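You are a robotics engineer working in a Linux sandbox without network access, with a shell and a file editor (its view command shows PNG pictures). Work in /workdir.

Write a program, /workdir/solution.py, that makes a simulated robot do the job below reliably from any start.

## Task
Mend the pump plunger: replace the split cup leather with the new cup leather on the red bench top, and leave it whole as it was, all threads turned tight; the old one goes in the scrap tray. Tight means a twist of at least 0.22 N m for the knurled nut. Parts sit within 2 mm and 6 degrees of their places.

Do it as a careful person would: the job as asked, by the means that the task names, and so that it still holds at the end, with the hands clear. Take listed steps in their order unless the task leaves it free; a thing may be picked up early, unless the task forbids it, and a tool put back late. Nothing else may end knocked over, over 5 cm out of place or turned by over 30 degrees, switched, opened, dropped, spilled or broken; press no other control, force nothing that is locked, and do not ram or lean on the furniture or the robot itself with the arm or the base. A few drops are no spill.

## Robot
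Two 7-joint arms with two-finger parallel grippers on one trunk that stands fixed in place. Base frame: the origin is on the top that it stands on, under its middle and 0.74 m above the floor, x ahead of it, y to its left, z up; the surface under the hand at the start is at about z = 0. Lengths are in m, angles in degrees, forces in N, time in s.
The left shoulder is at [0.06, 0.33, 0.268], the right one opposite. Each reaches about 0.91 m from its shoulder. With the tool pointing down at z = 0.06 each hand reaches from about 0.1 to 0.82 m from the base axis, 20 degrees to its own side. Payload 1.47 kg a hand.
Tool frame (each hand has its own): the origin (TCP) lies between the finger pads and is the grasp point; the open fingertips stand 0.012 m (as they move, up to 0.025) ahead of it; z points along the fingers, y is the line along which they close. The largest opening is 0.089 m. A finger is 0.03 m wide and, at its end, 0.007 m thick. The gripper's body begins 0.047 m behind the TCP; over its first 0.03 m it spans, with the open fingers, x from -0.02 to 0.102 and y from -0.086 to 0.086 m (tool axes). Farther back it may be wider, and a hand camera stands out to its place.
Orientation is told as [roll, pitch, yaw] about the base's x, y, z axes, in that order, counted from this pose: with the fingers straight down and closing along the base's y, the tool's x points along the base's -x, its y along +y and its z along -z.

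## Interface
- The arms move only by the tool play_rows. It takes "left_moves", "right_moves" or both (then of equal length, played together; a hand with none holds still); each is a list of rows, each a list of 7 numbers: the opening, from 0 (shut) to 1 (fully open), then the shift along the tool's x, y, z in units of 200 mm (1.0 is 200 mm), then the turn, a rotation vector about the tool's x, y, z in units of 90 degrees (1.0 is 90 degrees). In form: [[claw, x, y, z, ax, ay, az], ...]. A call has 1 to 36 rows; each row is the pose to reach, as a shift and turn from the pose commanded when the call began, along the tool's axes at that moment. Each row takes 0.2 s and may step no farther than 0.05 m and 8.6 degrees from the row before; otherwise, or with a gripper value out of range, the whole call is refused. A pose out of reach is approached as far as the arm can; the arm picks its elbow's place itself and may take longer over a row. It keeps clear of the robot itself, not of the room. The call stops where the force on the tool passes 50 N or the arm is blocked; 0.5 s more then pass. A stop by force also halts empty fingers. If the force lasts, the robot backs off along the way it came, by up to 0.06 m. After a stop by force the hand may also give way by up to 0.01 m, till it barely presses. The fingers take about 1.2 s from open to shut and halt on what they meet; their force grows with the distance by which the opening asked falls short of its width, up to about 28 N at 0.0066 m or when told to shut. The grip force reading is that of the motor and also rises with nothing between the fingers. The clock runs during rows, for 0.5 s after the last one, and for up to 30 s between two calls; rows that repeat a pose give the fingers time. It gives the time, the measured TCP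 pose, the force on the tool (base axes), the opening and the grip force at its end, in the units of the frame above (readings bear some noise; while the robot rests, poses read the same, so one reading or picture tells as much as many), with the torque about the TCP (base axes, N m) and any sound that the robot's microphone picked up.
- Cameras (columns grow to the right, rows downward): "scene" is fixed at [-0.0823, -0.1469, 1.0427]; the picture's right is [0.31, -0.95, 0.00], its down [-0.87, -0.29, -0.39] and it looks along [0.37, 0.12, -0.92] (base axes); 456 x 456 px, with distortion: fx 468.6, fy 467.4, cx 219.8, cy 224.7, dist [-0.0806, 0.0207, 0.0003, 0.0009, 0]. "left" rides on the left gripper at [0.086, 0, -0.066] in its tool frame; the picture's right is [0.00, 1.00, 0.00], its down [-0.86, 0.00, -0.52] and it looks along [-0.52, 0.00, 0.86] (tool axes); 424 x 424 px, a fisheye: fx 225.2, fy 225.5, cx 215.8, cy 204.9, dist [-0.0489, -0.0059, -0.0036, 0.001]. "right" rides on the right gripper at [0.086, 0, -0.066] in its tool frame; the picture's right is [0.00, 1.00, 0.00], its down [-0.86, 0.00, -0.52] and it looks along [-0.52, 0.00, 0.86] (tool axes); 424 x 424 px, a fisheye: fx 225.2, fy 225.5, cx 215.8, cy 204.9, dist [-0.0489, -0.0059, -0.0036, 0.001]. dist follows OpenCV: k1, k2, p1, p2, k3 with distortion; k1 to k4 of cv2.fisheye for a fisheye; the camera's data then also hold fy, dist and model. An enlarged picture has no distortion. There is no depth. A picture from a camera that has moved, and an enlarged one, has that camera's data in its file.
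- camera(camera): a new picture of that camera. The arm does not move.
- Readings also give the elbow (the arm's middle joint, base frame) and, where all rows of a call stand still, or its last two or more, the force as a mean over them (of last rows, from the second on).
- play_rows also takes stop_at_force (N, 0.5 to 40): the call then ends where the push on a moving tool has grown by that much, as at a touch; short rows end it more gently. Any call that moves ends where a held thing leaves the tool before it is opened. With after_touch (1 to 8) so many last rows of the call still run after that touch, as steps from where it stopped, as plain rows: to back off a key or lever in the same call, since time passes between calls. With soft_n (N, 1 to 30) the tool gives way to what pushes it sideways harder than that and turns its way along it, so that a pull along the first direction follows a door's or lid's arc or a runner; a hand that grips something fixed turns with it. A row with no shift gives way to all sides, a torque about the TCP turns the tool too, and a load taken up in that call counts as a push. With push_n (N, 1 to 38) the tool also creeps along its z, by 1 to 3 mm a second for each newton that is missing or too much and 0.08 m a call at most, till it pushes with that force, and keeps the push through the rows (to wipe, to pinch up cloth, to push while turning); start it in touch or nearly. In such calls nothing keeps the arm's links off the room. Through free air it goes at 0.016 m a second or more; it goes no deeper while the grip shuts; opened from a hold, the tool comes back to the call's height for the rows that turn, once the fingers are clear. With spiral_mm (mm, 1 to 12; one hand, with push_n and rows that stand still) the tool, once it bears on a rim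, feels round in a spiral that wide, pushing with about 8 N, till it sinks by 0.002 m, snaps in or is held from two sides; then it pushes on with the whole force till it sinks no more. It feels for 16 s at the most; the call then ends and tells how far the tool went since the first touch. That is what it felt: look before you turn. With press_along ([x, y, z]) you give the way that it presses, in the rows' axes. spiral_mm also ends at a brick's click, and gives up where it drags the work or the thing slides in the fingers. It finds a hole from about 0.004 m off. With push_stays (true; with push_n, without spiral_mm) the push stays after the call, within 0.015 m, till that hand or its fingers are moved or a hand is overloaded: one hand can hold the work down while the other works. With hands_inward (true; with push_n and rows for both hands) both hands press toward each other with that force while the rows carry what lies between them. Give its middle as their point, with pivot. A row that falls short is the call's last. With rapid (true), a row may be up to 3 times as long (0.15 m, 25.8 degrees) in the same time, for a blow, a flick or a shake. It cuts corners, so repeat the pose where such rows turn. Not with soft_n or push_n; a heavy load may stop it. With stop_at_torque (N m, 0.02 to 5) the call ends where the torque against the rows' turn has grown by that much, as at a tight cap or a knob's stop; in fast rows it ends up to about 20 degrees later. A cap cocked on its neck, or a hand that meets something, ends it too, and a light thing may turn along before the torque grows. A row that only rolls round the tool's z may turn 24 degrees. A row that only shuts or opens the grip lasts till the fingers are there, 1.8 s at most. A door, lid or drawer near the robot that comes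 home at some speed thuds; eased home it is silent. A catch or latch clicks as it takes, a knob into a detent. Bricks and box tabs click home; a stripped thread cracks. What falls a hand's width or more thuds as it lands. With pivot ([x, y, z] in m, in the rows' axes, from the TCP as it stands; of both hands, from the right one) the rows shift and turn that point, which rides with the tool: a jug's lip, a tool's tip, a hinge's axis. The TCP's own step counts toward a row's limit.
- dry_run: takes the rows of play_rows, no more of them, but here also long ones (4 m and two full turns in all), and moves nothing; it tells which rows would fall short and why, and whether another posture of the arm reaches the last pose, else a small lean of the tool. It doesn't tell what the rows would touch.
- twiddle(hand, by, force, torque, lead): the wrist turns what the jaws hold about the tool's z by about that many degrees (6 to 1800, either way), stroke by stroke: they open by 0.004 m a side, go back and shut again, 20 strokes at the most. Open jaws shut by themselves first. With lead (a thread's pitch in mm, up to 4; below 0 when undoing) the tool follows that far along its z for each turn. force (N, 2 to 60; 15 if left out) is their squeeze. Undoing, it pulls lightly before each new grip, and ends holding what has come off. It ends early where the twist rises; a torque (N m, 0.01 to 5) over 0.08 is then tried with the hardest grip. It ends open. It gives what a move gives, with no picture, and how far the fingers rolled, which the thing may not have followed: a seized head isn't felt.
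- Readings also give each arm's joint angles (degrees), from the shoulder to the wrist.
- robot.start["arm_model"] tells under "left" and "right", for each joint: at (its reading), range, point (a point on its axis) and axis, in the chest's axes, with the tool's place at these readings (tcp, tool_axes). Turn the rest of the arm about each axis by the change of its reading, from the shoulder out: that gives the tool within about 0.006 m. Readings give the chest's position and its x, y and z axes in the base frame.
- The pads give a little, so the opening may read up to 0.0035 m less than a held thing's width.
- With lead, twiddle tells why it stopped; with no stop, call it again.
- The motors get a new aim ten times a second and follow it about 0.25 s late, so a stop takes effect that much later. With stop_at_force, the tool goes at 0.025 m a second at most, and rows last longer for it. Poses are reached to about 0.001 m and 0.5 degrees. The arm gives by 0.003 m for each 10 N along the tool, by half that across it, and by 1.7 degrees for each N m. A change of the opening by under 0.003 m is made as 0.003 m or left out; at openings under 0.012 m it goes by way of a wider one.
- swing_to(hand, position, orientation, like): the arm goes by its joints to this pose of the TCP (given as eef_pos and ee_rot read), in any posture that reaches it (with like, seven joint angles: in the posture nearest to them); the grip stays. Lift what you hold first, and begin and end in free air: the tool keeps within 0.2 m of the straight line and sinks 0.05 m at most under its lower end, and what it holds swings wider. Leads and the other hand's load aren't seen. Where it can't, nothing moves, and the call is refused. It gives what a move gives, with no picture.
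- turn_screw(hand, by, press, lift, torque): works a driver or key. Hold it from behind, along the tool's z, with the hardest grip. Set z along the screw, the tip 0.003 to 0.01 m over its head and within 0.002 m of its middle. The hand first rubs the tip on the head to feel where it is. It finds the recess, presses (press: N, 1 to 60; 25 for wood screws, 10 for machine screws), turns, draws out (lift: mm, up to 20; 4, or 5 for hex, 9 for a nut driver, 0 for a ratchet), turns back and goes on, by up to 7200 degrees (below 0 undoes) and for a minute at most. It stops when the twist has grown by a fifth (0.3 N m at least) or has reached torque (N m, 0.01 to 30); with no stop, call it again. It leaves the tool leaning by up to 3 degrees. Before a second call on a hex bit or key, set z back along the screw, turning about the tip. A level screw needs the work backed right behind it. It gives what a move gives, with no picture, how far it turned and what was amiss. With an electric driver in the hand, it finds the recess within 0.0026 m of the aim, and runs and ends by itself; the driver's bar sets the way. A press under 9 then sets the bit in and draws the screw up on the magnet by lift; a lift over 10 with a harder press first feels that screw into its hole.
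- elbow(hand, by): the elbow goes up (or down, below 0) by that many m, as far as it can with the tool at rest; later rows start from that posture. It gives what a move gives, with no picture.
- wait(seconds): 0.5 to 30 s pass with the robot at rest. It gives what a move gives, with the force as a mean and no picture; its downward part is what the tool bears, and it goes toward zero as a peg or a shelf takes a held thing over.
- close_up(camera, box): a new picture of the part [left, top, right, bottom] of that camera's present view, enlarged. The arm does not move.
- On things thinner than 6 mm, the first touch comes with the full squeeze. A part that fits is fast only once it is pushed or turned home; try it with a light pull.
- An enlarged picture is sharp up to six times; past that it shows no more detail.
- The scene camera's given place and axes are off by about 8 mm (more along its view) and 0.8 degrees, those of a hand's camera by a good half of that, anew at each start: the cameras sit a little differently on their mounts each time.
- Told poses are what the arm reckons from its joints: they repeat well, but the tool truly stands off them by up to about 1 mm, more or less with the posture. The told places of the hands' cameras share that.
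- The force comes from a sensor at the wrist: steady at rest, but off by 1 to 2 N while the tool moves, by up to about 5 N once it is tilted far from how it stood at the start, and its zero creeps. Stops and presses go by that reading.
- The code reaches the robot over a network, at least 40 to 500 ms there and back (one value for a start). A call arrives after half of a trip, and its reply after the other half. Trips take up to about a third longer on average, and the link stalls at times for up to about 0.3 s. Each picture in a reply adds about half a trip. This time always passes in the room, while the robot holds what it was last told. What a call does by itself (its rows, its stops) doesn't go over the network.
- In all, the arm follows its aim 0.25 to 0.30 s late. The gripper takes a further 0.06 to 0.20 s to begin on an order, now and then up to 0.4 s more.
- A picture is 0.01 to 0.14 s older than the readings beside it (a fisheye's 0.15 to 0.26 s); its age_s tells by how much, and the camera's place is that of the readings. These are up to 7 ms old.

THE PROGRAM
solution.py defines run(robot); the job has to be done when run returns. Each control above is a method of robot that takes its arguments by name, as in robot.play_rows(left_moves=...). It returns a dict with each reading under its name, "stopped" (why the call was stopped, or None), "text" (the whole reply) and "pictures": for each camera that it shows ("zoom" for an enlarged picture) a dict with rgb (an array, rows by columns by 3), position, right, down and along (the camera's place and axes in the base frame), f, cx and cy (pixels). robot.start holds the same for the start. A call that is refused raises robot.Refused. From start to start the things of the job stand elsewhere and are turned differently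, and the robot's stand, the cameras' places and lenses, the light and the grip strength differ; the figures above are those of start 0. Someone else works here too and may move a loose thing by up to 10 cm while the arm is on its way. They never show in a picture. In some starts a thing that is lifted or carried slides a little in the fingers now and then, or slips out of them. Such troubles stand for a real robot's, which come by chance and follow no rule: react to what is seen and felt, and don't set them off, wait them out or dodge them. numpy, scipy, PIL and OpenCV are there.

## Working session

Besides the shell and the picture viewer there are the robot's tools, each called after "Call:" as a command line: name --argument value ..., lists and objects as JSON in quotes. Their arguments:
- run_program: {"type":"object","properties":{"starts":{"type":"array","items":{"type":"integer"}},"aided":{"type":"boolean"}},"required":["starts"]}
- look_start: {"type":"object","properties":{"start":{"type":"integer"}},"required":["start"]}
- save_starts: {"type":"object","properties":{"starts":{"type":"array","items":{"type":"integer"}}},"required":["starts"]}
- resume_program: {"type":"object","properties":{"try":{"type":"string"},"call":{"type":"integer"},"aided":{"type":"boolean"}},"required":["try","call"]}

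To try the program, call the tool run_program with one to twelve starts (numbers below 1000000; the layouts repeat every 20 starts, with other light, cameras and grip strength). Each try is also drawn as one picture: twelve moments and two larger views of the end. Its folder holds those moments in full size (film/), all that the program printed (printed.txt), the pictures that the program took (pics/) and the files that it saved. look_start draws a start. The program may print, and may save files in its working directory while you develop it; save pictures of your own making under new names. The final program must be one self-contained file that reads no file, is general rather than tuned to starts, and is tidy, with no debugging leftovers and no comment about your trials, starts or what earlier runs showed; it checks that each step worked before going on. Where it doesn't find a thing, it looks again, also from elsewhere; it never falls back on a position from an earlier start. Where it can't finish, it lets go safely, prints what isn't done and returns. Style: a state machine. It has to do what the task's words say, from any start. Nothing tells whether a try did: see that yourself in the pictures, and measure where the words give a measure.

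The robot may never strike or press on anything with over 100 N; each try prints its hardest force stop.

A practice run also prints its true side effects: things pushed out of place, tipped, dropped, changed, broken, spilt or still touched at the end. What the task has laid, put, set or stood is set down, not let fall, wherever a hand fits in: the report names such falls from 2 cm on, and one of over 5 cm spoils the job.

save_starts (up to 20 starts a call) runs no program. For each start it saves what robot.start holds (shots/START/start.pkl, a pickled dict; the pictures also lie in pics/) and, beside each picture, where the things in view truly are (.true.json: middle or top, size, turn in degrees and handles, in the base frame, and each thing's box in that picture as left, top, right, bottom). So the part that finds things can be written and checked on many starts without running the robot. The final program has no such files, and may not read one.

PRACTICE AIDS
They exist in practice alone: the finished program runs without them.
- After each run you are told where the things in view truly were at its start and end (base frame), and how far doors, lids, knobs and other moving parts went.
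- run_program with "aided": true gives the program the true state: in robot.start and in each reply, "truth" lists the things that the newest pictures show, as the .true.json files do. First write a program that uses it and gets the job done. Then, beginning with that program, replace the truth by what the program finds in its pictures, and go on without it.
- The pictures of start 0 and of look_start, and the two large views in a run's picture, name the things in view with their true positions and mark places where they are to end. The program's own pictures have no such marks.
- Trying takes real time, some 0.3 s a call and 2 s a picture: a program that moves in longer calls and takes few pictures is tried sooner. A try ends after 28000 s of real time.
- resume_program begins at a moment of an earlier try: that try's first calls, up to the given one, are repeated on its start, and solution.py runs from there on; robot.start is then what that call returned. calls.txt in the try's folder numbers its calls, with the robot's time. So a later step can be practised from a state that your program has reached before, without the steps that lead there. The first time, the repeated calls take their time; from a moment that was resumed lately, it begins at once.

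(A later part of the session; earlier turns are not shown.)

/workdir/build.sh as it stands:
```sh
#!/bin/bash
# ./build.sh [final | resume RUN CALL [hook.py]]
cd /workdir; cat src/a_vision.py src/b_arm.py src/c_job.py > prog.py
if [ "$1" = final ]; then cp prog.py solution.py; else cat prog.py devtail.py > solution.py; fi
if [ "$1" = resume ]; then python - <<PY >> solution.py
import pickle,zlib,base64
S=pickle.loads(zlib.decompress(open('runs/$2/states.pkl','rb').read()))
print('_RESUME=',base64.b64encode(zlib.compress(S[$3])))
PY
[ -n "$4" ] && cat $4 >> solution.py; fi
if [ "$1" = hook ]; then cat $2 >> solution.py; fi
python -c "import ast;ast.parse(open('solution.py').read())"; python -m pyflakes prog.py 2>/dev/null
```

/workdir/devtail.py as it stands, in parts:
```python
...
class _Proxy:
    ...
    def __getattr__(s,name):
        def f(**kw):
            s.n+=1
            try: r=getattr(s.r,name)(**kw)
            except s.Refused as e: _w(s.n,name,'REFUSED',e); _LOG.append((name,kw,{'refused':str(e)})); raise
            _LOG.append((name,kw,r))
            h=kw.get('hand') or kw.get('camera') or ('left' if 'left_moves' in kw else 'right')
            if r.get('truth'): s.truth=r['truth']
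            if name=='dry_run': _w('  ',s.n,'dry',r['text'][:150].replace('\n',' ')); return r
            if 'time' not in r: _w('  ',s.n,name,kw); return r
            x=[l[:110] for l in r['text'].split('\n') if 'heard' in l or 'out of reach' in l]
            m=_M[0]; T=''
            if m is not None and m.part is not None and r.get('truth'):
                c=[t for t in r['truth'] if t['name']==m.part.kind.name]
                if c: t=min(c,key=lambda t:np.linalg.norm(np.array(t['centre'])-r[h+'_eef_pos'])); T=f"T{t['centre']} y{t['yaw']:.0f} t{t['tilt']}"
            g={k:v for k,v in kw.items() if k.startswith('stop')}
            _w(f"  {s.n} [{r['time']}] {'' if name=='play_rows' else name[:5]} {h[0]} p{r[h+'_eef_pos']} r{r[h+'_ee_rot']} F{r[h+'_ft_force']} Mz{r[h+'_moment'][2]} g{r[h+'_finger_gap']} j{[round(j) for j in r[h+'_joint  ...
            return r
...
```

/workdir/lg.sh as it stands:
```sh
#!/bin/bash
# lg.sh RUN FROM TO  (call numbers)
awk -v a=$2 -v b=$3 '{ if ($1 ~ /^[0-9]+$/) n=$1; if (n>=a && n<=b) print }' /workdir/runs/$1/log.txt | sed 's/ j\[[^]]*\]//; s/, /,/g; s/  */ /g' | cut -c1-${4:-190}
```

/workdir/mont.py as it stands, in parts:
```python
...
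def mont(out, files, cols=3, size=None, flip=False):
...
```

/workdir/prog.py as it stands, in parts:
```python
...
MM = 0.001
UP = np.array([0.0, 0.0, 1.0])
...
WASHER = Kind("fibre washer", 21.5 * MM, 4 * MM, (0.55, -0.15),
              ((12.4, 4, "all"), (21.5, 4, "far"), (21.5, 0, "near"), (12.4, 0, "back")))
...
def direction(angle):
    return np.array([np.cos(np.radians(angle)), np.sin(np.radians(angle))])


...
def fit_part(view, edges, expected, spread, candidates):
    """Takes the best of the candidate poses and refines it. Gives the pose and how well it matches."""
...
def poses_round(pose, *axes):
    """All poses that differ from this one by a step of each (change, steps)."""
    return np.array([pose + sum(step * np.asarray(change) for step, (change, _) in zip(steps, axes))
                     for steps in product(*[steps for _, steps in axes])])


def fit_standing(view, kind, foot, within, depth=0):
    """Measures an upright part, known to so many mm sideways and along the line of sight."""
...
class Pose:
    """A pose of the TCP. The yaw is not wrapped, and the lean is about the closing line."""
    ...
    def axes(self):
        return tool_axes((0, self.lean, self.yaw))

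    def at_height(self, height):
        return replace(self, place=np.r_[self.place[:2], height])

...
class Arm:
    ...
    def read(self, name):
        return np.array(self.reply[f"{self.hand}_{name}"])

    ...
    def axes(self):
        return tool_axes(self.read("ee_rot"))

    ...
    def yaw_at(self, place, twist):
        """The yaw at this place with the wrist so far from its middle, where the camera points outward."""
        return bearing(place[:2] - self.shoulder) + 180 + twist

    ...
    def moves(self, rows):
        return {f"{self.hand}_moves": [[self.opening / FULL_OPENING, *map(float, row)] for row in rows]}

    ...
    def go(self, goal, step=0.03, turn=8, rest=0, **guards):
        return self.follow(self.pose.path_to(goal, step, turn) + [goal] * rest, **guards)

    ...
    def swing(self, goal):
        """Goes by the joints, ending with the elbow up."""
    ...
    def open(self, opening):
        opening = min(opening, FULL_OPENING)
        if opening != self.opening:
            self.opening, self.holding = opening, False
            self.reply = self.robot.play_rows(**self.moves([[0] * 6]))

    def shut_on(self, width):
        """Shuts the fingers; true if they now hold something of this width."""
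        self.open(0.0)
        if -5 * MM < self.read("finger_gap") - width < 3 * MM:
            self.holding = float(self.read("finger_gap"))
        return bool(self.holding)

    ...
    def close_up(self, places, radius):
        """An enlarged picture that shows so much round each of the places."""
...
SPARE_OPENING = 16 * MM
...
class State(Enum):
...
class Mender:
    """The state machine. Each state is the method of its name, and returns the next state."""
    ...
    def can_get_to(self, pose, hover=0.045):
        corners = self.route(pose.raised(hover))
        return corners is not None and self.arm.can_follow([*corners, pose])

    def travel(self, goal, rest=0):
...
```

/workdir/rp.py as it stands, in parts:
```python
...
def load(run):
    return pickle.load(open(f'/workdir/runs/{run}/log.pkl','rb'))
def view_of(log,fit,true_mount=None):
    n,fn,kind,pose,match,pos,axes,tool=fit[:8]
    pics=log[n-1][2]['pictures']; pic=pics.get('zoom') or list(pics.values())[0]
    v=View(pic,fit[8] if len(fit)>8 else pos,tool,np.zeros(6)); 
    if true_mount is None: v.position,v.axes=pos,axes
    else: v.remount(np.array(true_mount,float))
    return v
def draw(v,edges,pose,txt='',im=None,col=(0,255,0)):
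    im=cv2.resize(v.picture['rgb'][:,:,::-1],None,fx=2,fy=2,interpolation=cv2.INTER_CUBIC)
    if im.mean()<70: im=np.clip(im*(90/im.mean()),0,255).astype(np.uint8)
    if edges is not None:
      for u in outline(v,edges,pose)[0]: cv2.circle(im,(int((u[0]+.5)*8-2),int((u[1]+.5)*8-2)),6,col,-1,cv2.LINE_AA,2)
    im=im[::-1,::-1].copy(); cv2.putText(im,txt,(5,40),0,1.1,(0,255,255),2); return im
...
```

View /workdir/runs/023_start1031/film.png

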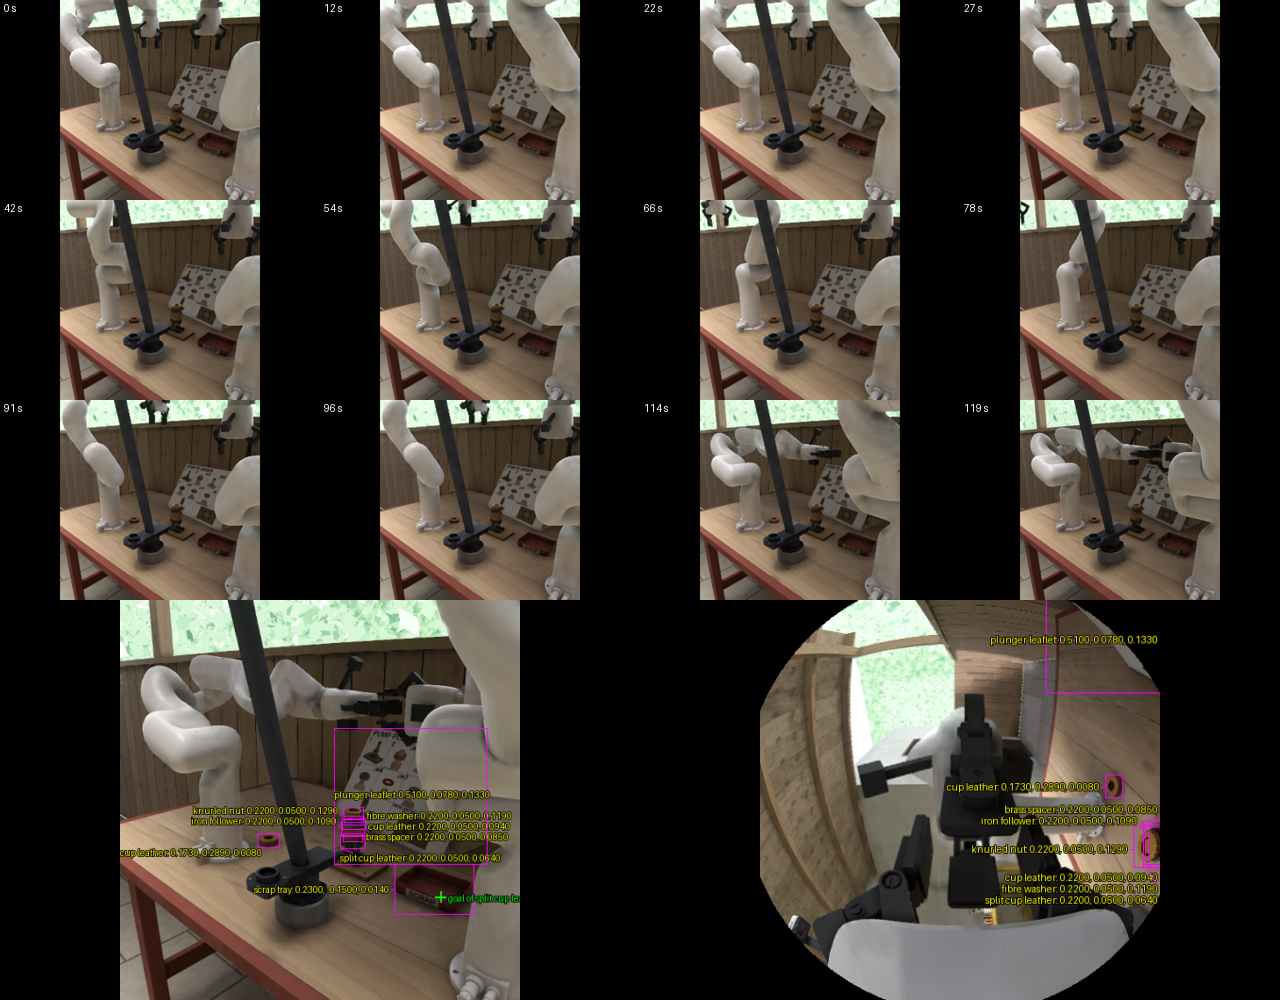

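```bash
cd /workdir && cat rp.py mont.py; grep -n "close_up" -A1 runs/021_start1034/log.txt | grep -B1 spacer | cut -c1-150; ls runs/021_start1034/pics | grep png | tail -12
```

```text
"""offline replay helpers"""
import pickle, numpy as np, sys, cv2
exec(open('/workdir/src/a_vision.py').read())
exec(open('/workdir/src/b_arm.py').read())
from mont import mont
np.set_printoptions(precision=2,suppress=True,linewidth=200)
KINDS={k.name:k for k in (NUT,WASHER,FOLLOWER,LEATHER,SPACER,SPLIT,ROD)}
def load(run):
    return pickle.load(open(f'/workdir/runs/{run}/log.pkl','rb'))
def view_of(log,fit,true_mount=None):
    n,fn,kind,pose,match,pos,axes,tool=fit[:8]
    pics=log[n-1][2]['pictures']; pic=pics.get('zoom') or list(pics.values())[0]
    v=View(pic,fit[8] if len(fit)>8 else pos,tool,np.zeros(6)); 
    if true_mount is None: v.position,v.axes=pos,axes
    else: v.remount(np.array(true_mount,float))
    return v
def draw(v,edges,pose,txt='',im=None,col=(0,255,0)):
    im=cv2.resize(v.picture['rgb'][:,:,::-1],None,fx=2,fy=2,interpolation=cv2.INTER_CUBIC)
    if im.mean()<70: im=np.clip(im*(90/im.mean()),0,255).astype(np.uint8)
    if edges is not None:
      for u in outline(v,edges,pose)[0]: cv2.circle(im,(int((u[0]+.5)*8-2),int((u[1]+.5)*8-2)),6,col,-1,cv2.LINE_AA,2)
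    im=im[::-1,::-1].copy(); cv2.putText(im,txt,(5,40),0,1.1,(0,255,255),2); return im
if __name__=='__main__':
    start,log,fits=load(sys.argv[1]); ns=[int(a) for a in sys.argv[2:]]
    ims=[]
    for f in fits:
        if ns and f[0] not in ns: continue
        v=view_of(log,f); ims.append(draw(v,KINDS[f[2]].edges,f[3],f'{f[0]} {f[2][:8]} {f[4]:.2f}'))
    mont('tmp/a.png',ims,min(4,len(ims)),480 if len(ims)>2 else 700)
import sys, cv2, numpy as np
def mont(out, files, cols=3, size=None, flip=False):
    ims=[]
    for f in files:
        im=cv2.imread(f) if isinstance(f,str) else f
        if flip: im=im[::-1,::-1]
        s=size or 424
        im=cv2.resize(im,(s,int(round(s*im.shape[0]/im.shape[1]))),interpolation=cv2.INTER_CUBIC)
        c=np.zeros((s,s,3),np.uint8); h=min(s,im.shape[0]); c[:h]=im[:h]
        if isinstance(f,str): cv2.putText(c,f.split('/')[-1][:-4],(4,16),0,0.5,(0,255,255),1)
        ims.append(c)
    while len(ims)%cols: ims.append(np.zeros_like(ims[0]))
    cv2.imwrite(out,np.vstack([np.hstack(ims[i:i+cols]) for i in range(0,len(ims),cols)]))
if __name__=='__main__':
    mont(sys.argv[1],sys.argv[4:],int(sys.argv[2]),abs(int(sys.argv[3])),int(sys.argv[3])<0)
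196:   159 close_up {'camera': 'right', 'box': [161, 169, 273, 281]}
197-    FIT fit_standing brass spacer [370.4, 0.91, 0.09, -0.16, -0.27] exp [370.2, 0.3, 0.0] match 0.9
--
203:   164 close_up {'camera': 'right', 'box': [156, 202, 278, 324]}
204-    FIT fit_held brass spacer [370.29, 1.24, 20.71, -0.13, -0.05] exp [370.2, 0.8, 20.3] match 0.9
--
211:   170 close_up {'camera': 'right', 'box': [222, 82, 294, 154]}
212-    FIT fit_standing brass spacer [440.59, -28.93, -0.04, -0.06, 0.17] exp [440.0, -26.0, 0.0] match 0.58
--
221:   177 close_up {'camera': 'left', 'box': [157, 169, 269, 281]}
222-    FIT fit_standing brass spacer [441.27, -35.08, 0.06, 0.0, 0.06] exp [440.6, -28.9, 0.0] match 0.43
--
231:   185 close_up {'camera': 'right', 'box': [177, 97, 249, 169]}
232-    FIT fit_standing brass spacer [440.61, -28.64, -0.06, 0.15, 0.17] exp [440.0, -26.0, 0.0] match 0.6
032_right.png
166_right.png
174_zoom.png
178_zoom.png
184_zoom.png
194_zoom.png
199_zoom.png
205_right.png
206_zoom.png
214_zoom.png
222_right.png
223_zoom.png
```

```bash
cd /workdir && python - <<'E'
import pickle,cv2,numpy as np
from mont import mont
s,L,F=pickle.load(open('runs/021_start1034/log.pkl','rb'))
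ims=[]
for n in (159,169,170,177,184,185):
    p=list(L[n-1][2]['pictures'].values())[0]; im=p['rgb'][::-1,::-1,::-1].copy(); ims.append(np.clip(im*max(1,90/im.mean()),0,255).astype(np.uint8))
mont('tmp/a.png',ims,3,480)
E
```

```text
(no output)
```

View /workdir/tmp/a.png

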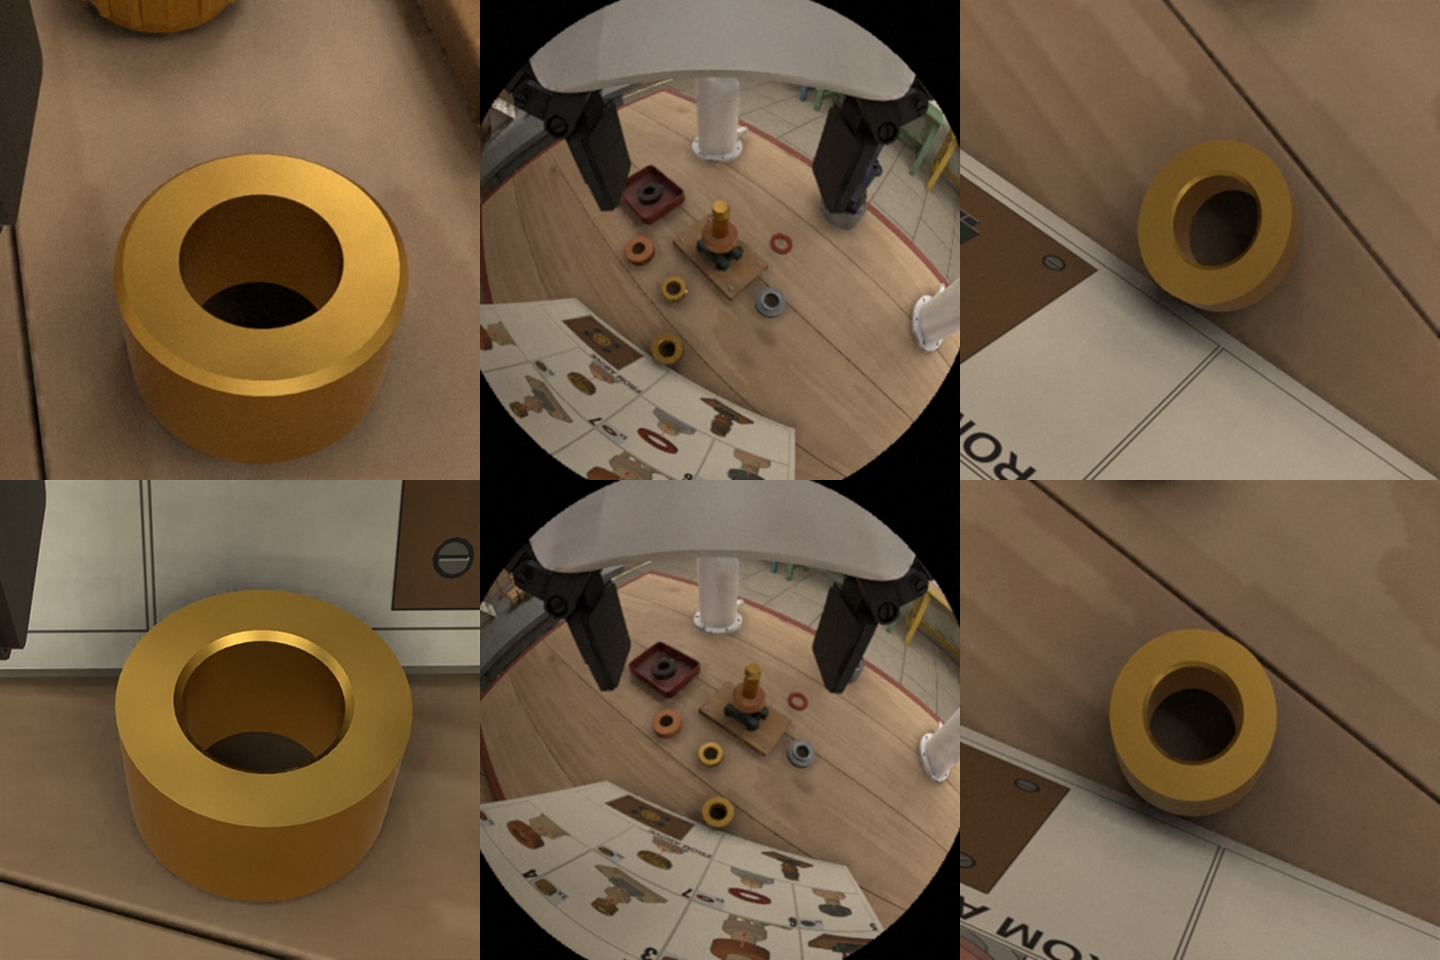

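```bash
cd /workdir && cp -r src src_v1 && cat > hooks/flip0.py <<'E'
def _hand_pose(arm,place,camera):
    z=np.array([0.,-arm.side,0]); x=np.array(camera,float); return np.c_[x,np.cross(z,x),z]
def _swing(arm,place,axes,like):
    import warnings
    with warnings.catch_warnings():
        warnings.simplefilter('ignore'); o=Rotation.from_matrix(axes@np.diag([-1.,1,-1])).as_euler('xyz',degrees=True).tolist()
    arm.reply=arm.robot.swing_to(hand=arm.hand,position=list(map(float,place)),orientation=o,like=like)
def _along(arm,d):
    n=int(np.ceil(abs(d)/0.015)); arm.reply=arm.robot.play_rows(**arm.moves([[0,0,d*k/n/0.2,0,0,0] for k in range(1,n+1)]),stop_at_force=8)
def _park(self):
    giver,part=self.arm,self.part; taker=next(a for a in self.arms if a is not giver)
    giver.go(giver.pose.at_height(0.3))
    mid=np.array([0.28,-0.1*np.sin(np.radians(self.back)),0.3]); y=np.array([0,1.,0])
    _swing(giver,mid+giver.side*y*0.0175,_hand_pose(giver,mid,(0,0,1)),[7,-42,19,163,112,79,58])
    taker.open(part.width+SPARE_OPENING)
    _swing(taker,mid+taker.side*y*0.0875,_hand_pose(taker,mid,(1,0,0)),[-7,-46,-5,167,82,97,-31])
    _along(taker,0.07)
    self.robot.camera(camera=taker.hand)
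    print(part.kind.name,taker.shut_on(part.width),taker.read('ft_force'),giver.read('ft_force'))
    giver.open(part.width+SPARE_OPENING); _along(giver,-0.07)
    place=np.r_[giver.shoulder+0.22*direction(giver.side*(0 if giver.side*self.back>20 else 40)),0.44]
    giver.swing(Pose(place,giver.yaw_at(place,giver.side*120)))
    self.arm=taker; taker.swing(Pose(np.r_[0.25,taker.side*0.12,0.3],taker.yaw_at(np.r_[0.25,taker.side*0.12],0)))
    self.in_hand=np.array([0,0,0.035-(self.in_hand[2]-part.kind.height)])
    s=_PARK(self)
    arm=self.arm; kind=part.kind
    for k,(h,t,ahead) in enumerate(((0.07,0,0),(0.2,60,0.05),(0.32,-40,0))):
        p=Pose(np.r_[part.foot[:2],h],arm.pose.yaw+t); p=replace(p,place=p.place+p.axes@(ahead,0,0))
        if k and not self.can_get_to(p,0): continue
        if k: self.travel(p,rest=2)
        v=arm.close_up([part.foot+kind.height*UP],kind.radius+12*MM); fit_standing(v,kind,part.foot,12)
    if part is self.split: return State.DONE
    return s
_PARK=Mender.park; Mender.park=_park; Mender.scrap=_park
E
./build.sh hook hooks/flip0.py
```

```text
(no output)
```

Call:
run_program --starts '[1044,1047,1049]' --aided true

```text
start 1044: the program ran to its end; ended at 553 s after 307 calls; force stops 0; side effects: none; picture: runs/024_start1044/film.png
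truly, at the start (base frame, m): cup leather middle [0.298, 0.231, 0.008], turned -130.0 degrees; brass spacer middle [0.262, 0.092, 0.085], turned -135.0 degrees; cup leather middle [0.262, 0.092, 0.094], turned -135.0 degrees; iron follower middle [0.262, 0.092, 0.109], turned -135.0 degrees; fibre washer middle [0.262, 0.092, 0.119], turned -135.0 degrees; knurled nut middle [0.262, 0.092, 0.129], turned -135.0 degrees; split cup leather middle [0.262, 0.092, 0.064], turned -135.0 degrees; plunger scrap top [0.127, -0.057, 0.004], turned -135.0 degrees; plunger leaflet middle [0.53, 0.049, 0.133], turned -139.0 degrees; scrap tray middle [0.127, -0.057, 0.014], turned -135.0 degrees
truly, at the end (base frame, m): 
knurled nut True [-1.9 -1.4 -2.7] [-4.7 -3.   1.4]
fibre washer True [-2.4 -0.4 -1.9] [-4.6 -3.5  2.2]
iron follower True [-1.9 -0.5 -1.2] [-4.6 -3.4  1.1]
cup leather True [-2.  -0.7 -2. ] [-4.8 -3.7  1.9]
brass spacer True [-1.9 -0.5 -1.9] [-4.3 -3.6 -0.2]
LIFT_OFF was hindered: a pose is out of reach
split cup leather True [-1.9 -0.3 -2.4] [-4.6 -3.7  2.2]
The plunger is mended.

start 1047: the program ran to its end; ended at 153 s after 97 calls; force stops 0; side effects: none; picture: runs/024_start1047/film.png
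truly, at the start (base frame, m): cup leather middle [0.112, 0.073, 0.008], turned -53.0 degrees; brass spacer middle [0.22, 0.0, 0.085], turned -90.0 degrees; cup leather middle [0.22, 0.0, 0.094], turned -90.0 degrees; iron follower middle [0.22, 0.0, 0.109], turned -90.0 degrees; fibre washer middle [0.22, 0.0, 0.119], turned -90.0 degrees; knurled nut middle [0.22, 0.0, 0.129], turned -90.0 degrees; split cup leather middle [0.22, 0.0, 0.064], turned -90.0 degrees; plunger scrap top [0.23, -0.2, 0.004], turned -90.0 degrees; plunger leaflet middle [0.512, 0.159, 0.133], turned -90.0 degrees; scrap tray middle [0.23, -0.2, 0.014], turned -90.0 degrees
truly, at the end (base frame, m): cup leather middle [0.112, 0.073, 0.008], turned -53.0 degrees; brass spacer middle [0.22, 0.0, 0.085], turned -90.0 degrees; cup leather middle [0.22, 0.0, 0.094], turned -90.0 degrees; iron follower middle [0.22, 0.0, 0.11], turned -90.0 degrees; fibre washer middle [0.22, 0.0, 0.119], turned -90.0 degrees; knurled nut middle [0.22, 0.0, 0.137], turned 78.0 degrees; split cup leather middle [0.22, 0.0, 0.064], turned -90.0 degrees; plunger scrap top [0.23, -0.2, 0.004], turned -90.0 degrees; scrap tray middle [0.23, -0.2, 0.014], turned -90.0 degrees; plunger leaflet middle [0.512, 0.159, 0.133], turned -90.0 degrees
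PARK was hindered: it found no way there; nothing moved
PARK was hindered: it found no way there; nothing moved
PARK was hindered: it found no way there; nothing moved
PARK was hindered: it found no way there; nothing moved
PARK was hindered: it found no way there; nothing moved
PARK was hindered: it found no way there; nothing moved
PARK was hindered: it found no way there; nothing moved
PARK was hindered: it found no way there; nothing moved
Stopped: the step PARK keeps failing. Not done: the split leather is not in the tray, the plunger is not put together with the new leather, the nut is not known to be tight.

start 1049: the program ran to its end; ended at 581 s after 284 calls; force stops 0; side effects: none; picture: runs/024_start1049/film.png
truly, at the start (base frame, m): cup leather middle [0.149, 0.081, 0.008], turned -130.0 degrees; brass spacer middle [0.262, -0.092, 0.085], turned -45.0 degrees; cup leather middle [0.262, -0.092, 0.094], turned -45.0 degrees; iron follower middle [0.262, -0.092, 0.109], turned -45.0 degrees; fibre washer middle [0.262, -0.092, 0.119], turned -45.0 degrees; knurled nut middle [0.262, -0.092, 0.129], turned -45.0 degrees; split cup leather middle [0.262, -0.092, 0.064], turned -45.0 degrees; plunger scrap top [0.41, -0.226, 0.004], turned -45.0 degrees; plunger leaflet middle [0.462, 0.025, 0.133], turned -55.0 degrees; scrap tray middle [0.41, -0.226, 0.014], turned -45.0 degrees
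truly, at the end (base frame, m): 
knurled nut True [-0.8 -0.1  0. ] [-0.9  1.5 -0.1]
fibre washer True [ 0.1  1.2 -0.3] [-1.4  1.6  0.2]
iron follower True [0.1 1.3 0.6] [-1.5  1.7 -0.6]
cup leather True [0.6 1.8 0. ] [-1.3  1.3  0.2]
brass spacer True [0.1 1.7 0. ] [-1.5  1.5 -1.9]
split cup leather True [-0.2  1.4  0.9] [-1.5  0.8  0.3]
The plunger is mended.
```

```bash
cd /workdir && ./lg.sh 024_start1047 82 86 260; grep -A22 "^PARK knurled" runs/024_start1044/log.txt | cut -c1-220;  grep -B3 -A3 "would meet\|out of reach" runs/024_start1044/log.txt | grep -v dry | grep "would\|LIFT" | cut -c1-330 | head -5; python - <<'E'
import pickle,cv2,numpy as np
from mont import mont
s,L,F=pickle.load(open('runs/024_start1044/log.pkl','rb'))
ims=[]
Fs=[f for f in F if f[0]>70]
by={}
for f in Fs: by.setdefault(f[2],[]).append(f)
for k in range(2):
  for name,fs in by.items():
    f=fs[min(k,len(fs)-1)]
    p=list(L[f[0]-1][2]['pictures'].values())[0]; im=p['rgb'][::-1,::-1,::-1].copy(); ims.append(np.clip(im*max(1,90/im.mean()),0,255).astype(np.uint8))
mont('tmp/a.png',ims[:6],3,560); mont('tmp/b.png',ims[6:],3,420)
E
```

```text
 82 [133.2] l p[0.2197,0.0001,0.3] r[0.0,0.2,-144.6] F[0.0,-0.4,-1.0] Mz0.0 g0.0397 T[0.22,0.0,0.281] y78 t0 E r0.2 t-0.5 z0.0
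83 swing_to REFUSED it found no way there; nothing moved
RECOVER knurled nut @ 83
PARK knurled nut @ 83
 84 [134.1] l p[0.2197,0.0001,0.3] r[0.0,0.2,-144.6] F[0.2,-0.5,-0.9] Mz0.0 g0.0397 T[0.22,0.0,0.281] y78 t0 E r0.2 t-0.5 z0.0
85 swing_to REFUSED it found no way there; nothing moved
RECOVER knurled nut @ 85
PARK knurled nut @ 85
 86 [135.1] l p[0.2197,0.0001,0.3] r[0.0,0.2,-144.6] F[0.1,-0.4,-1.0] Mz0.0 g0.0397 T[0.22,0.0,0.281] y78 t0 E r0.2 t-0.5 z0.0
PARK knurled nut @ 76
  77 [133.7]  l p[0.2623, 0.0924, 0.2997] r[-0.3, -0.2, -128.9] F[-0.3, -0.1, -1.0] Mz-0.01 g0.0365 j[18, -37, 24, 134, 14, 80, 86] T[0.262, 0.092, 0.281] y29 t1    E r0.2 t1.0 z-0.3
  78 [138.3] swing l p[0.2795, 0.0882, 0.2996] r[119.0, 90.0, -151.0] F[-4.7, -3.0, 1.4] Mz0.71 g0.0365 j[66, -79, -64, 176, 44, 29, -109] T[0.28, 0.07, 0.3] y-180 t90   
  79 [139.8]  r p[0.2598, -0.3301, 0.4401] r[-0.2, -0.3, 60.1] F[-0.1, -0.3, -0.1] Mz-0.02 g0.0559 j[-2, -47, 1, 119, 1, 108, 118] T[0.28, 0.07, 0.3] y-180 t90   
  80 [143.8] swing r p[0.2797, -0.0163, 0.2999] r[-90.0, 0.0, 179.9] F[-1.9, -0.3, -2.2] Mz-0.29 g0.0559 j[17, -34, 4, 168, 107, 77, -46] T[0.28, 0.07, 0.3] y-180 t90   
  81 [147.4]  r p[0.28, 0.0533, 0.2998] r[-90.0, 0.0, 179.9] F[-2.1, -0.3, -2.6] Mz-0.32 g0.0559 j[23, -25, 14, 161, 121, 70, -51] T[0.28, 0.07, 0.3] y-180 t90 [8]  
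   82 camera {'camera': 'right'}
  83 [149.1]  r p[0.2799, 0.0534, 0.2995] r[-89.9, 0.0, 179.9] F[-1.9, -1.4, -2.7] Mz-0.12 g0.0365 j[23, -25, 14, 161, 121, 70, -51] T[0.28, 0.07, 0.3] y-180 t90   
  84 [150.4]  l p[0.2798, 0.0883, 0.2997] r[135.5, 90.0, -134.5] F[-4.7, -3.1, 2.2] Mz0.71 g0.0559 j[66, -79, -64, 176, 44, 29, -110] T[0.28, 0.07, 0.3] y-180 t90   
  85 [153.8]  l p[0.2797, 0.1581, 0.2992] r[122.0, 90.0, -147.9] F[-4.9, -3.4, 2.1] Mz0.75 g0.0559 j[44, -76, -68, 174, 32, 53, -105] T[0.28, 0.07, 0.3] y-180 t90 [8]  
  86 [159.1] swing l p[0.2289, 0.4711, 0.4401] r[0.1, -0.2, -19.8] F[-0.3, -0.1, -0.2] Mz0.0 g0.0559 j[-44, -44, 2, 117, 1, 106, 118] T[0.28, 0.07, 0.3] y-180 t90   
  87 [162.2] swing r p[0.2502, -0.1199, 0.2998] r[0.0, -0.1, -132.3] F[0.0, 0.1, -1.0] Mz-0.02 g0.0365 j[36, -39, 8, 139, 5, 80, -6] T[0.25, -0.12, 0.284] y160 t180   
   88 dry every row is in reach
  89 [167.6]  r p[0.2614, -0.0483, 0.0692] r[0.0, 0.1, -35.6] F[0.0, -0.3, -0.7] Mz-0.02 g0.0365 j[58, -6, -3, 154, 0, 32, -90] T[0.262, -0.048, 0.053] y-103 t180    E r-0.2 t-0.1 z-0.4
  90 [169.7]  r p[0.2611, -0.0487, 0.0324] r[-0.1, 0.1, -35.6] F[0.3, -0.1, -0.7] Mz-0.02 g0.0365 j[58, 1, -3, 154, 0, 24, -90] T[0.262, -0.049, 0.016] y-103 t180 [6]   E r-0.7 t-0.1 z-0.2
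  91 [172.1]  r p[0.2619, -0.0476, 0.0243] r[0.0, 0.1, -35.6] F[0.0, -0.3, 0.2] Mz-0.02 g0.0365 j[57, 3, -3, 154, 1, 23, -90] T[0.263, -0.048, 0.008] y-103 t180 [3] STOP 9 (  E r0.7 t-0.1 z0.0
  92 [173.4]  r p[0.2619, -0.0476, 0.0242] r[0.0, 0.1, -35.6] F[-0.1, -0.2, -0.2] Mz-0.02 g0.0559 j[57, 3, -3, 154, 1, 23, -90]    
  93 [174.6]  r p[0.2615, -0.0483, 0.0695] r[0.0, 0.1, -35.6] F[-0.2, -0.1, 0.1] Mz-0.03 g0.0559 j[57, -6, -2, 154, 0, 32, -90]     E r-0.1 t-0.2 z-0.1
   94 close_up {'camera': 'right', 'box': [164, 167, 266, 269]}
    FIT fit_standing knurled nut [261.11, -45.17, 0.04, -0.08, -0.05] exp [261.4, -48.1, 0.0] match 0.45
   95 dry every row is in reach
  96 [179.0]  r p[0.2157, -0.0687, 0.1994] r[0.1, -0.1, 24.4] F[-0.3, -0.4, -0.3] Mz-0.03 g0.0559 j[68, -32, -8, 151, -5, 61, -141]     E r-0.0 t0.2 z-0.6
   97 close_up {'camera': 'right', 'box': [179, 158, 251, 230]}
LIFT_OFF split cup leather @ 234
  235 [473.3]  r p[0.2217, 0.1922, 0.1743] r[0.2, -0.1, -66.9] F[0.0, -0.4, -0.1] Mz-0.02 g0.0616 j[52, 19, 23, 104, -9, 59, -34]    ['right hand out of reach, approached as far as the arm can: row 4 (row 4: the arm would meet the other arm; sho']
```

View /workdir/tmp/a.png

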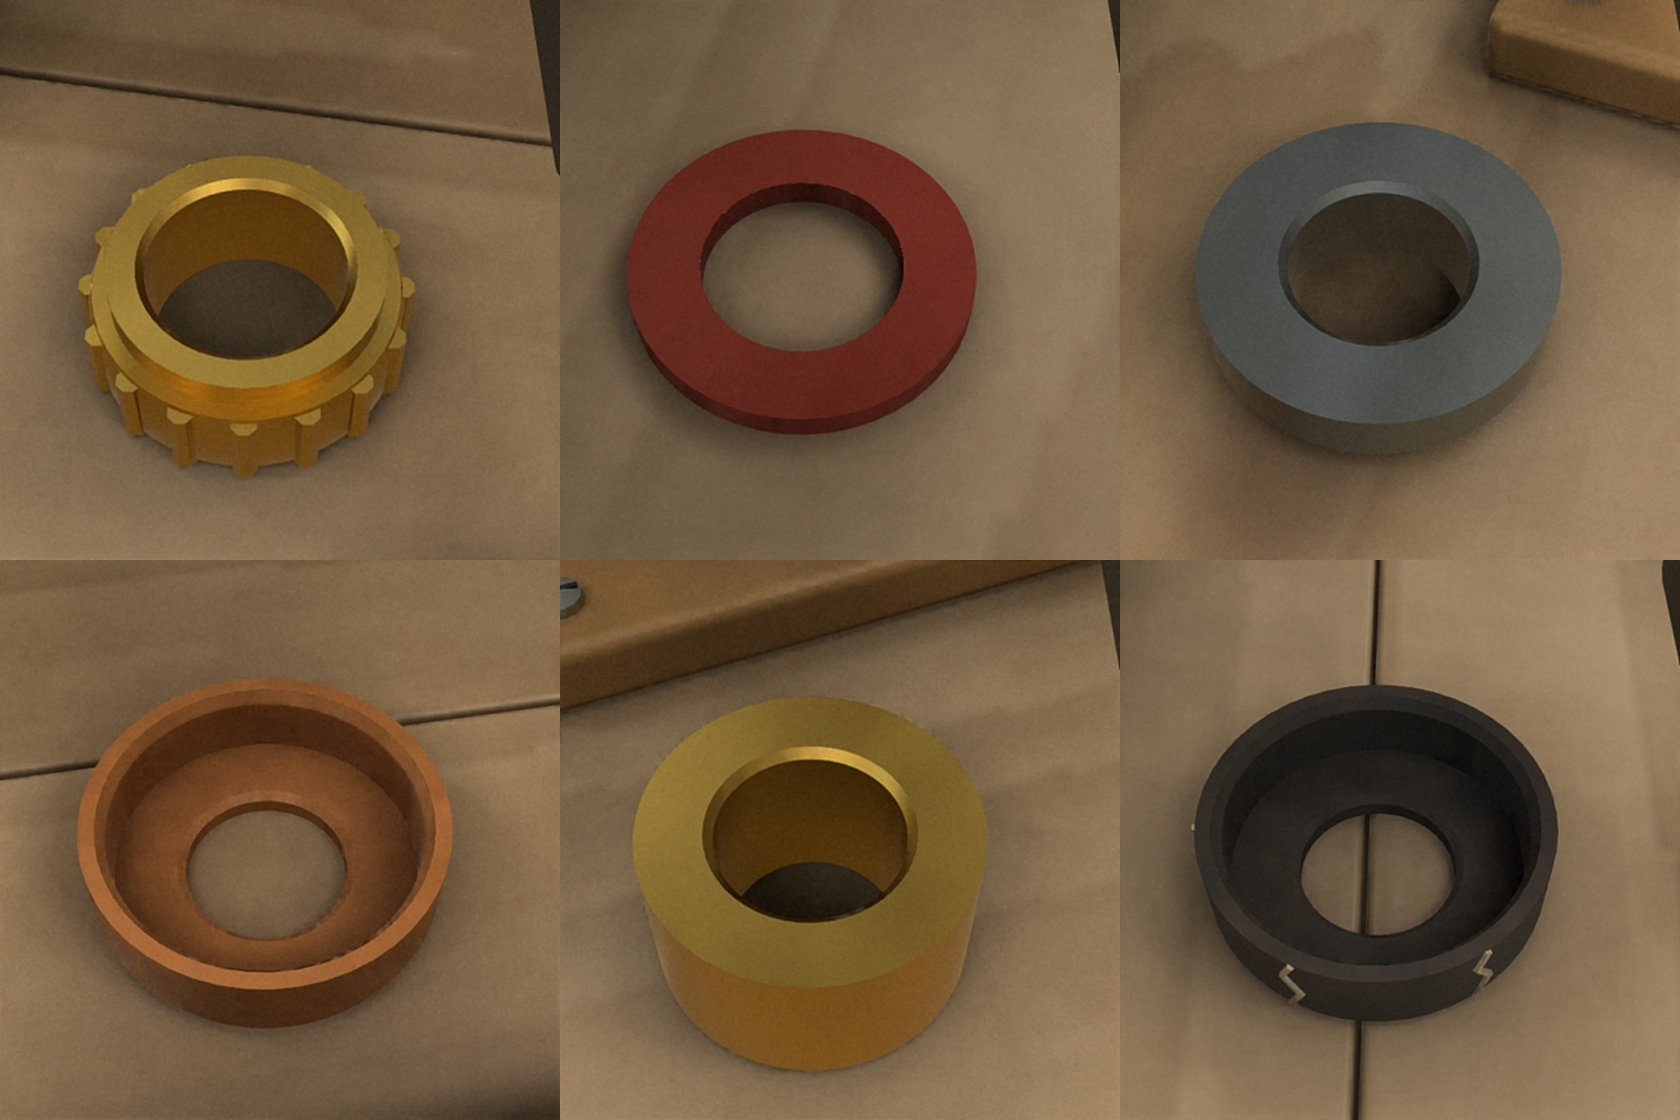

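```bash
cd /workdir && python - <<'E'
import pickle,cv2,numpy as np
s,L,F=pickle.load(open('runs/024_start1044/log.pkl','rb'))
for n in (91,92,93,94,100,110,120): print(n,[(t['name'],t.get('centre'),t.get('tilt')) for t in L[n-1][2].get('truth',[])][:9])
print(L[90][2]['truth'][0])
E
grep "FIT" runs/024_start1049/log.txt | tail -18 | cut -c1-130; cat > prof.py <<'E'
# polar unwrap of edge strength: for assumed height h, radius vs angle
from rp import *
s,L,F=load(sys.argv[1])
Fs=[f for f in F if f[0]>70]; by={}
for f in Fs: by.setdefault(f[2],[]).append(f)
U={'knurled nut':((12.2,15,'back'),(13.4,16,'all'),(16.5,16,'all'),(16.5,13,'near'),(18.3,13,'near'),(12.2,0,'back')),
'fibre washer':WASHER.edges,
'iron follower':((13.6,15,'all'),(12.4,13.8,'back'),(25,15,'all'),(25,6,'near')),
'cup leather':((27,16,'all'),(24.5,16,'all'),(12.4,3,'all'),(27,1,'near')),
'split cup leather':((27,16,'all'),(24.5,16,'all'),(12.4,3,'all'),(27,1,'near')),
'brass spacer':((13.6,26,'all'),(12.4,24.8,'back'),(22.5,26,'all'),(22.5,1.5,'near'),(12.4,0,'back'))}
ims=[]
for name,fs in by.items():
    f=fs[int(sys.argv[2])]; v=view_of(L,f); e=U[name]
    exp=f[3].copy(); c=poses_round(exp,((1,0,0,0,0),range(-12,13)),((0,1,0,0,0),range(-12,13)))
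    p,m=fit_part(v,e,exp,np.array([30,30,3,1,1]),c); print(name,p,m)
    ims.append(draw(v,e,p,f'{m:.2f}'))
mont('tmp/a.png',ims,3,600)
E
python prof.py 024_start1049 0
```

```text
91 [('cup leather', [0.298, 0.231, 0.008], 0), ('brass spacer', [0.262, 0.092, 0.085], 0), ('cup leather', [0.262, 0.092, 0.094], 0), ('iron follower', [0.262, 0.092, 0.11], 0), ('fibre washer', [0.262, 0.092, 0.119], 0), ('knurled nut', [0.263, -0.048, 0.008], 180), ('split cup leather', [0.262, 0.092, 0.064], 0), ('plunger scrap', None, None), ('scrap tray', [0.127, -0.057, 0.014], 0)]
92 []
93 []
94 []
100 []
110 []
120 []
{'name': 'cup leather', 'centre': [0.298, 0.231, 0.008], 'size': [0.054, 0.054, 0.016], 'yaw': -130.0, 'tilt': 0, 'foot_top_z': [0.0, 0.016]}
    FIT fit_standing knurled nut [263.95, 46.48, 0.07, -0.04, -0.04] exp [262.2, 47.7, 0.0] match 0.4
    FIT fit_standing knurled nut [264.29, 46.94, -0.01, -0.02, -0.02] exp [262.2, 47.7, 0.0] match 0.55
    FIT fit_standing knurled nut [264.59, 45.91, -0.02, -0.0, 0.02] exp [262.2, 47.7, 0.0] match 0.57
    FIT fit_standing fibre washer [141.29, -9.59, -0.07, -0.19, 0.12] exp [142.2, -12.3, 0.0] match 0.69
    FIT fit_standing fibre washer [141.14, -10.98, 0.24, 0.24, 0.13] exp [142.2, -12.3, 0.0] match 0.92
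    FIT fit_standing fibre washer [143.14, -9.96, 0.08, 0.05, -0.03] exp [142.2, -12.3, 0.0] match 0.9
    FIT fit_standing iron follower [124.26, -111.53, 0.03, 0.0, 0.01] exp [122.2, -112.3, 0.0] match 0.24
    FIT fit_standing iron follower [119.44, -111.21, 0.02, -0.11, -0.04] exp [122.2, -112.3, 0.0] match 0.51
    FIT fit_standing iron follower [122.88, -109.32, 0.01, 0.03, -0.02] exp [122.2, -112.3, 0.0] match 0.54
    FIT fit_standing cup leather [244.18, -212.17, -0.26, 0.1, 0.13] exp [242.2, -212.3, 0.0] match 0.35
    FIT fit_standing cup leather [245.93, -217.57, -0.07, -0.08, 0.06] exp [242.2, -212.3, 0.0] match 0.43
    FIT fit_standing cup leather [243.66, -216.21, -0.05, 0.02, 0.08] exp [242.2, -212.3, 0.0] match 0.67
    FIT fit_standing brass spacer [204.18, 168.72, 0.19, 0.15, -0.15] exp [202.2, 167.7, 0.0] match 0.36
    FIT fit_standing brass spacer [201.91, 169.49, 0.09, -0.01, 0.01] exp [202.2, 167.7, 0.0] match 0.41
    FIT fit_standing brass spacer [204.29, 169.63, 0.01, 0.06, -0.1] exp [202.2, 167.7, 0.0] match 0.47
    FIT fit_standing split cup leather [82.38, 150.47, -0.13, -0.07, 0.08] exp [82.2, 147.7, 0.0] match 0.39
    FIT fit_standing split cup leather [87.45, 149.41, -0.09, -0.1, 0.05] exp [82.2, 147.7, 0.0] match 0.51
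    FIT fit_standing split cup leather [85.91, 147.29, -0.04, -0.06, 0.04] exp [82.2, 147.7, 0.0] match 0.71
knurled nut [265.02  47.14   0.98   0.69   0.45] 0.5238321761964956
fibre washer [141.66  -9.93   1.11  -2.26   1.53] 0.8033435060633027
iron follower [ 124.68 -111.76    3.31   -0.1    -0.18] 0.7754290649861331
cup leather [ 244.23 -212.06   -3.09   -0.42    1.16] 0.6873120186074182
brass spacer [204.48 168.32   3.8   -0.04  -0.24] 0.8973884602843109
split cup leather [ 81.76 149.4   -0.47   1.88   0.65] 0.6045052447971598
```

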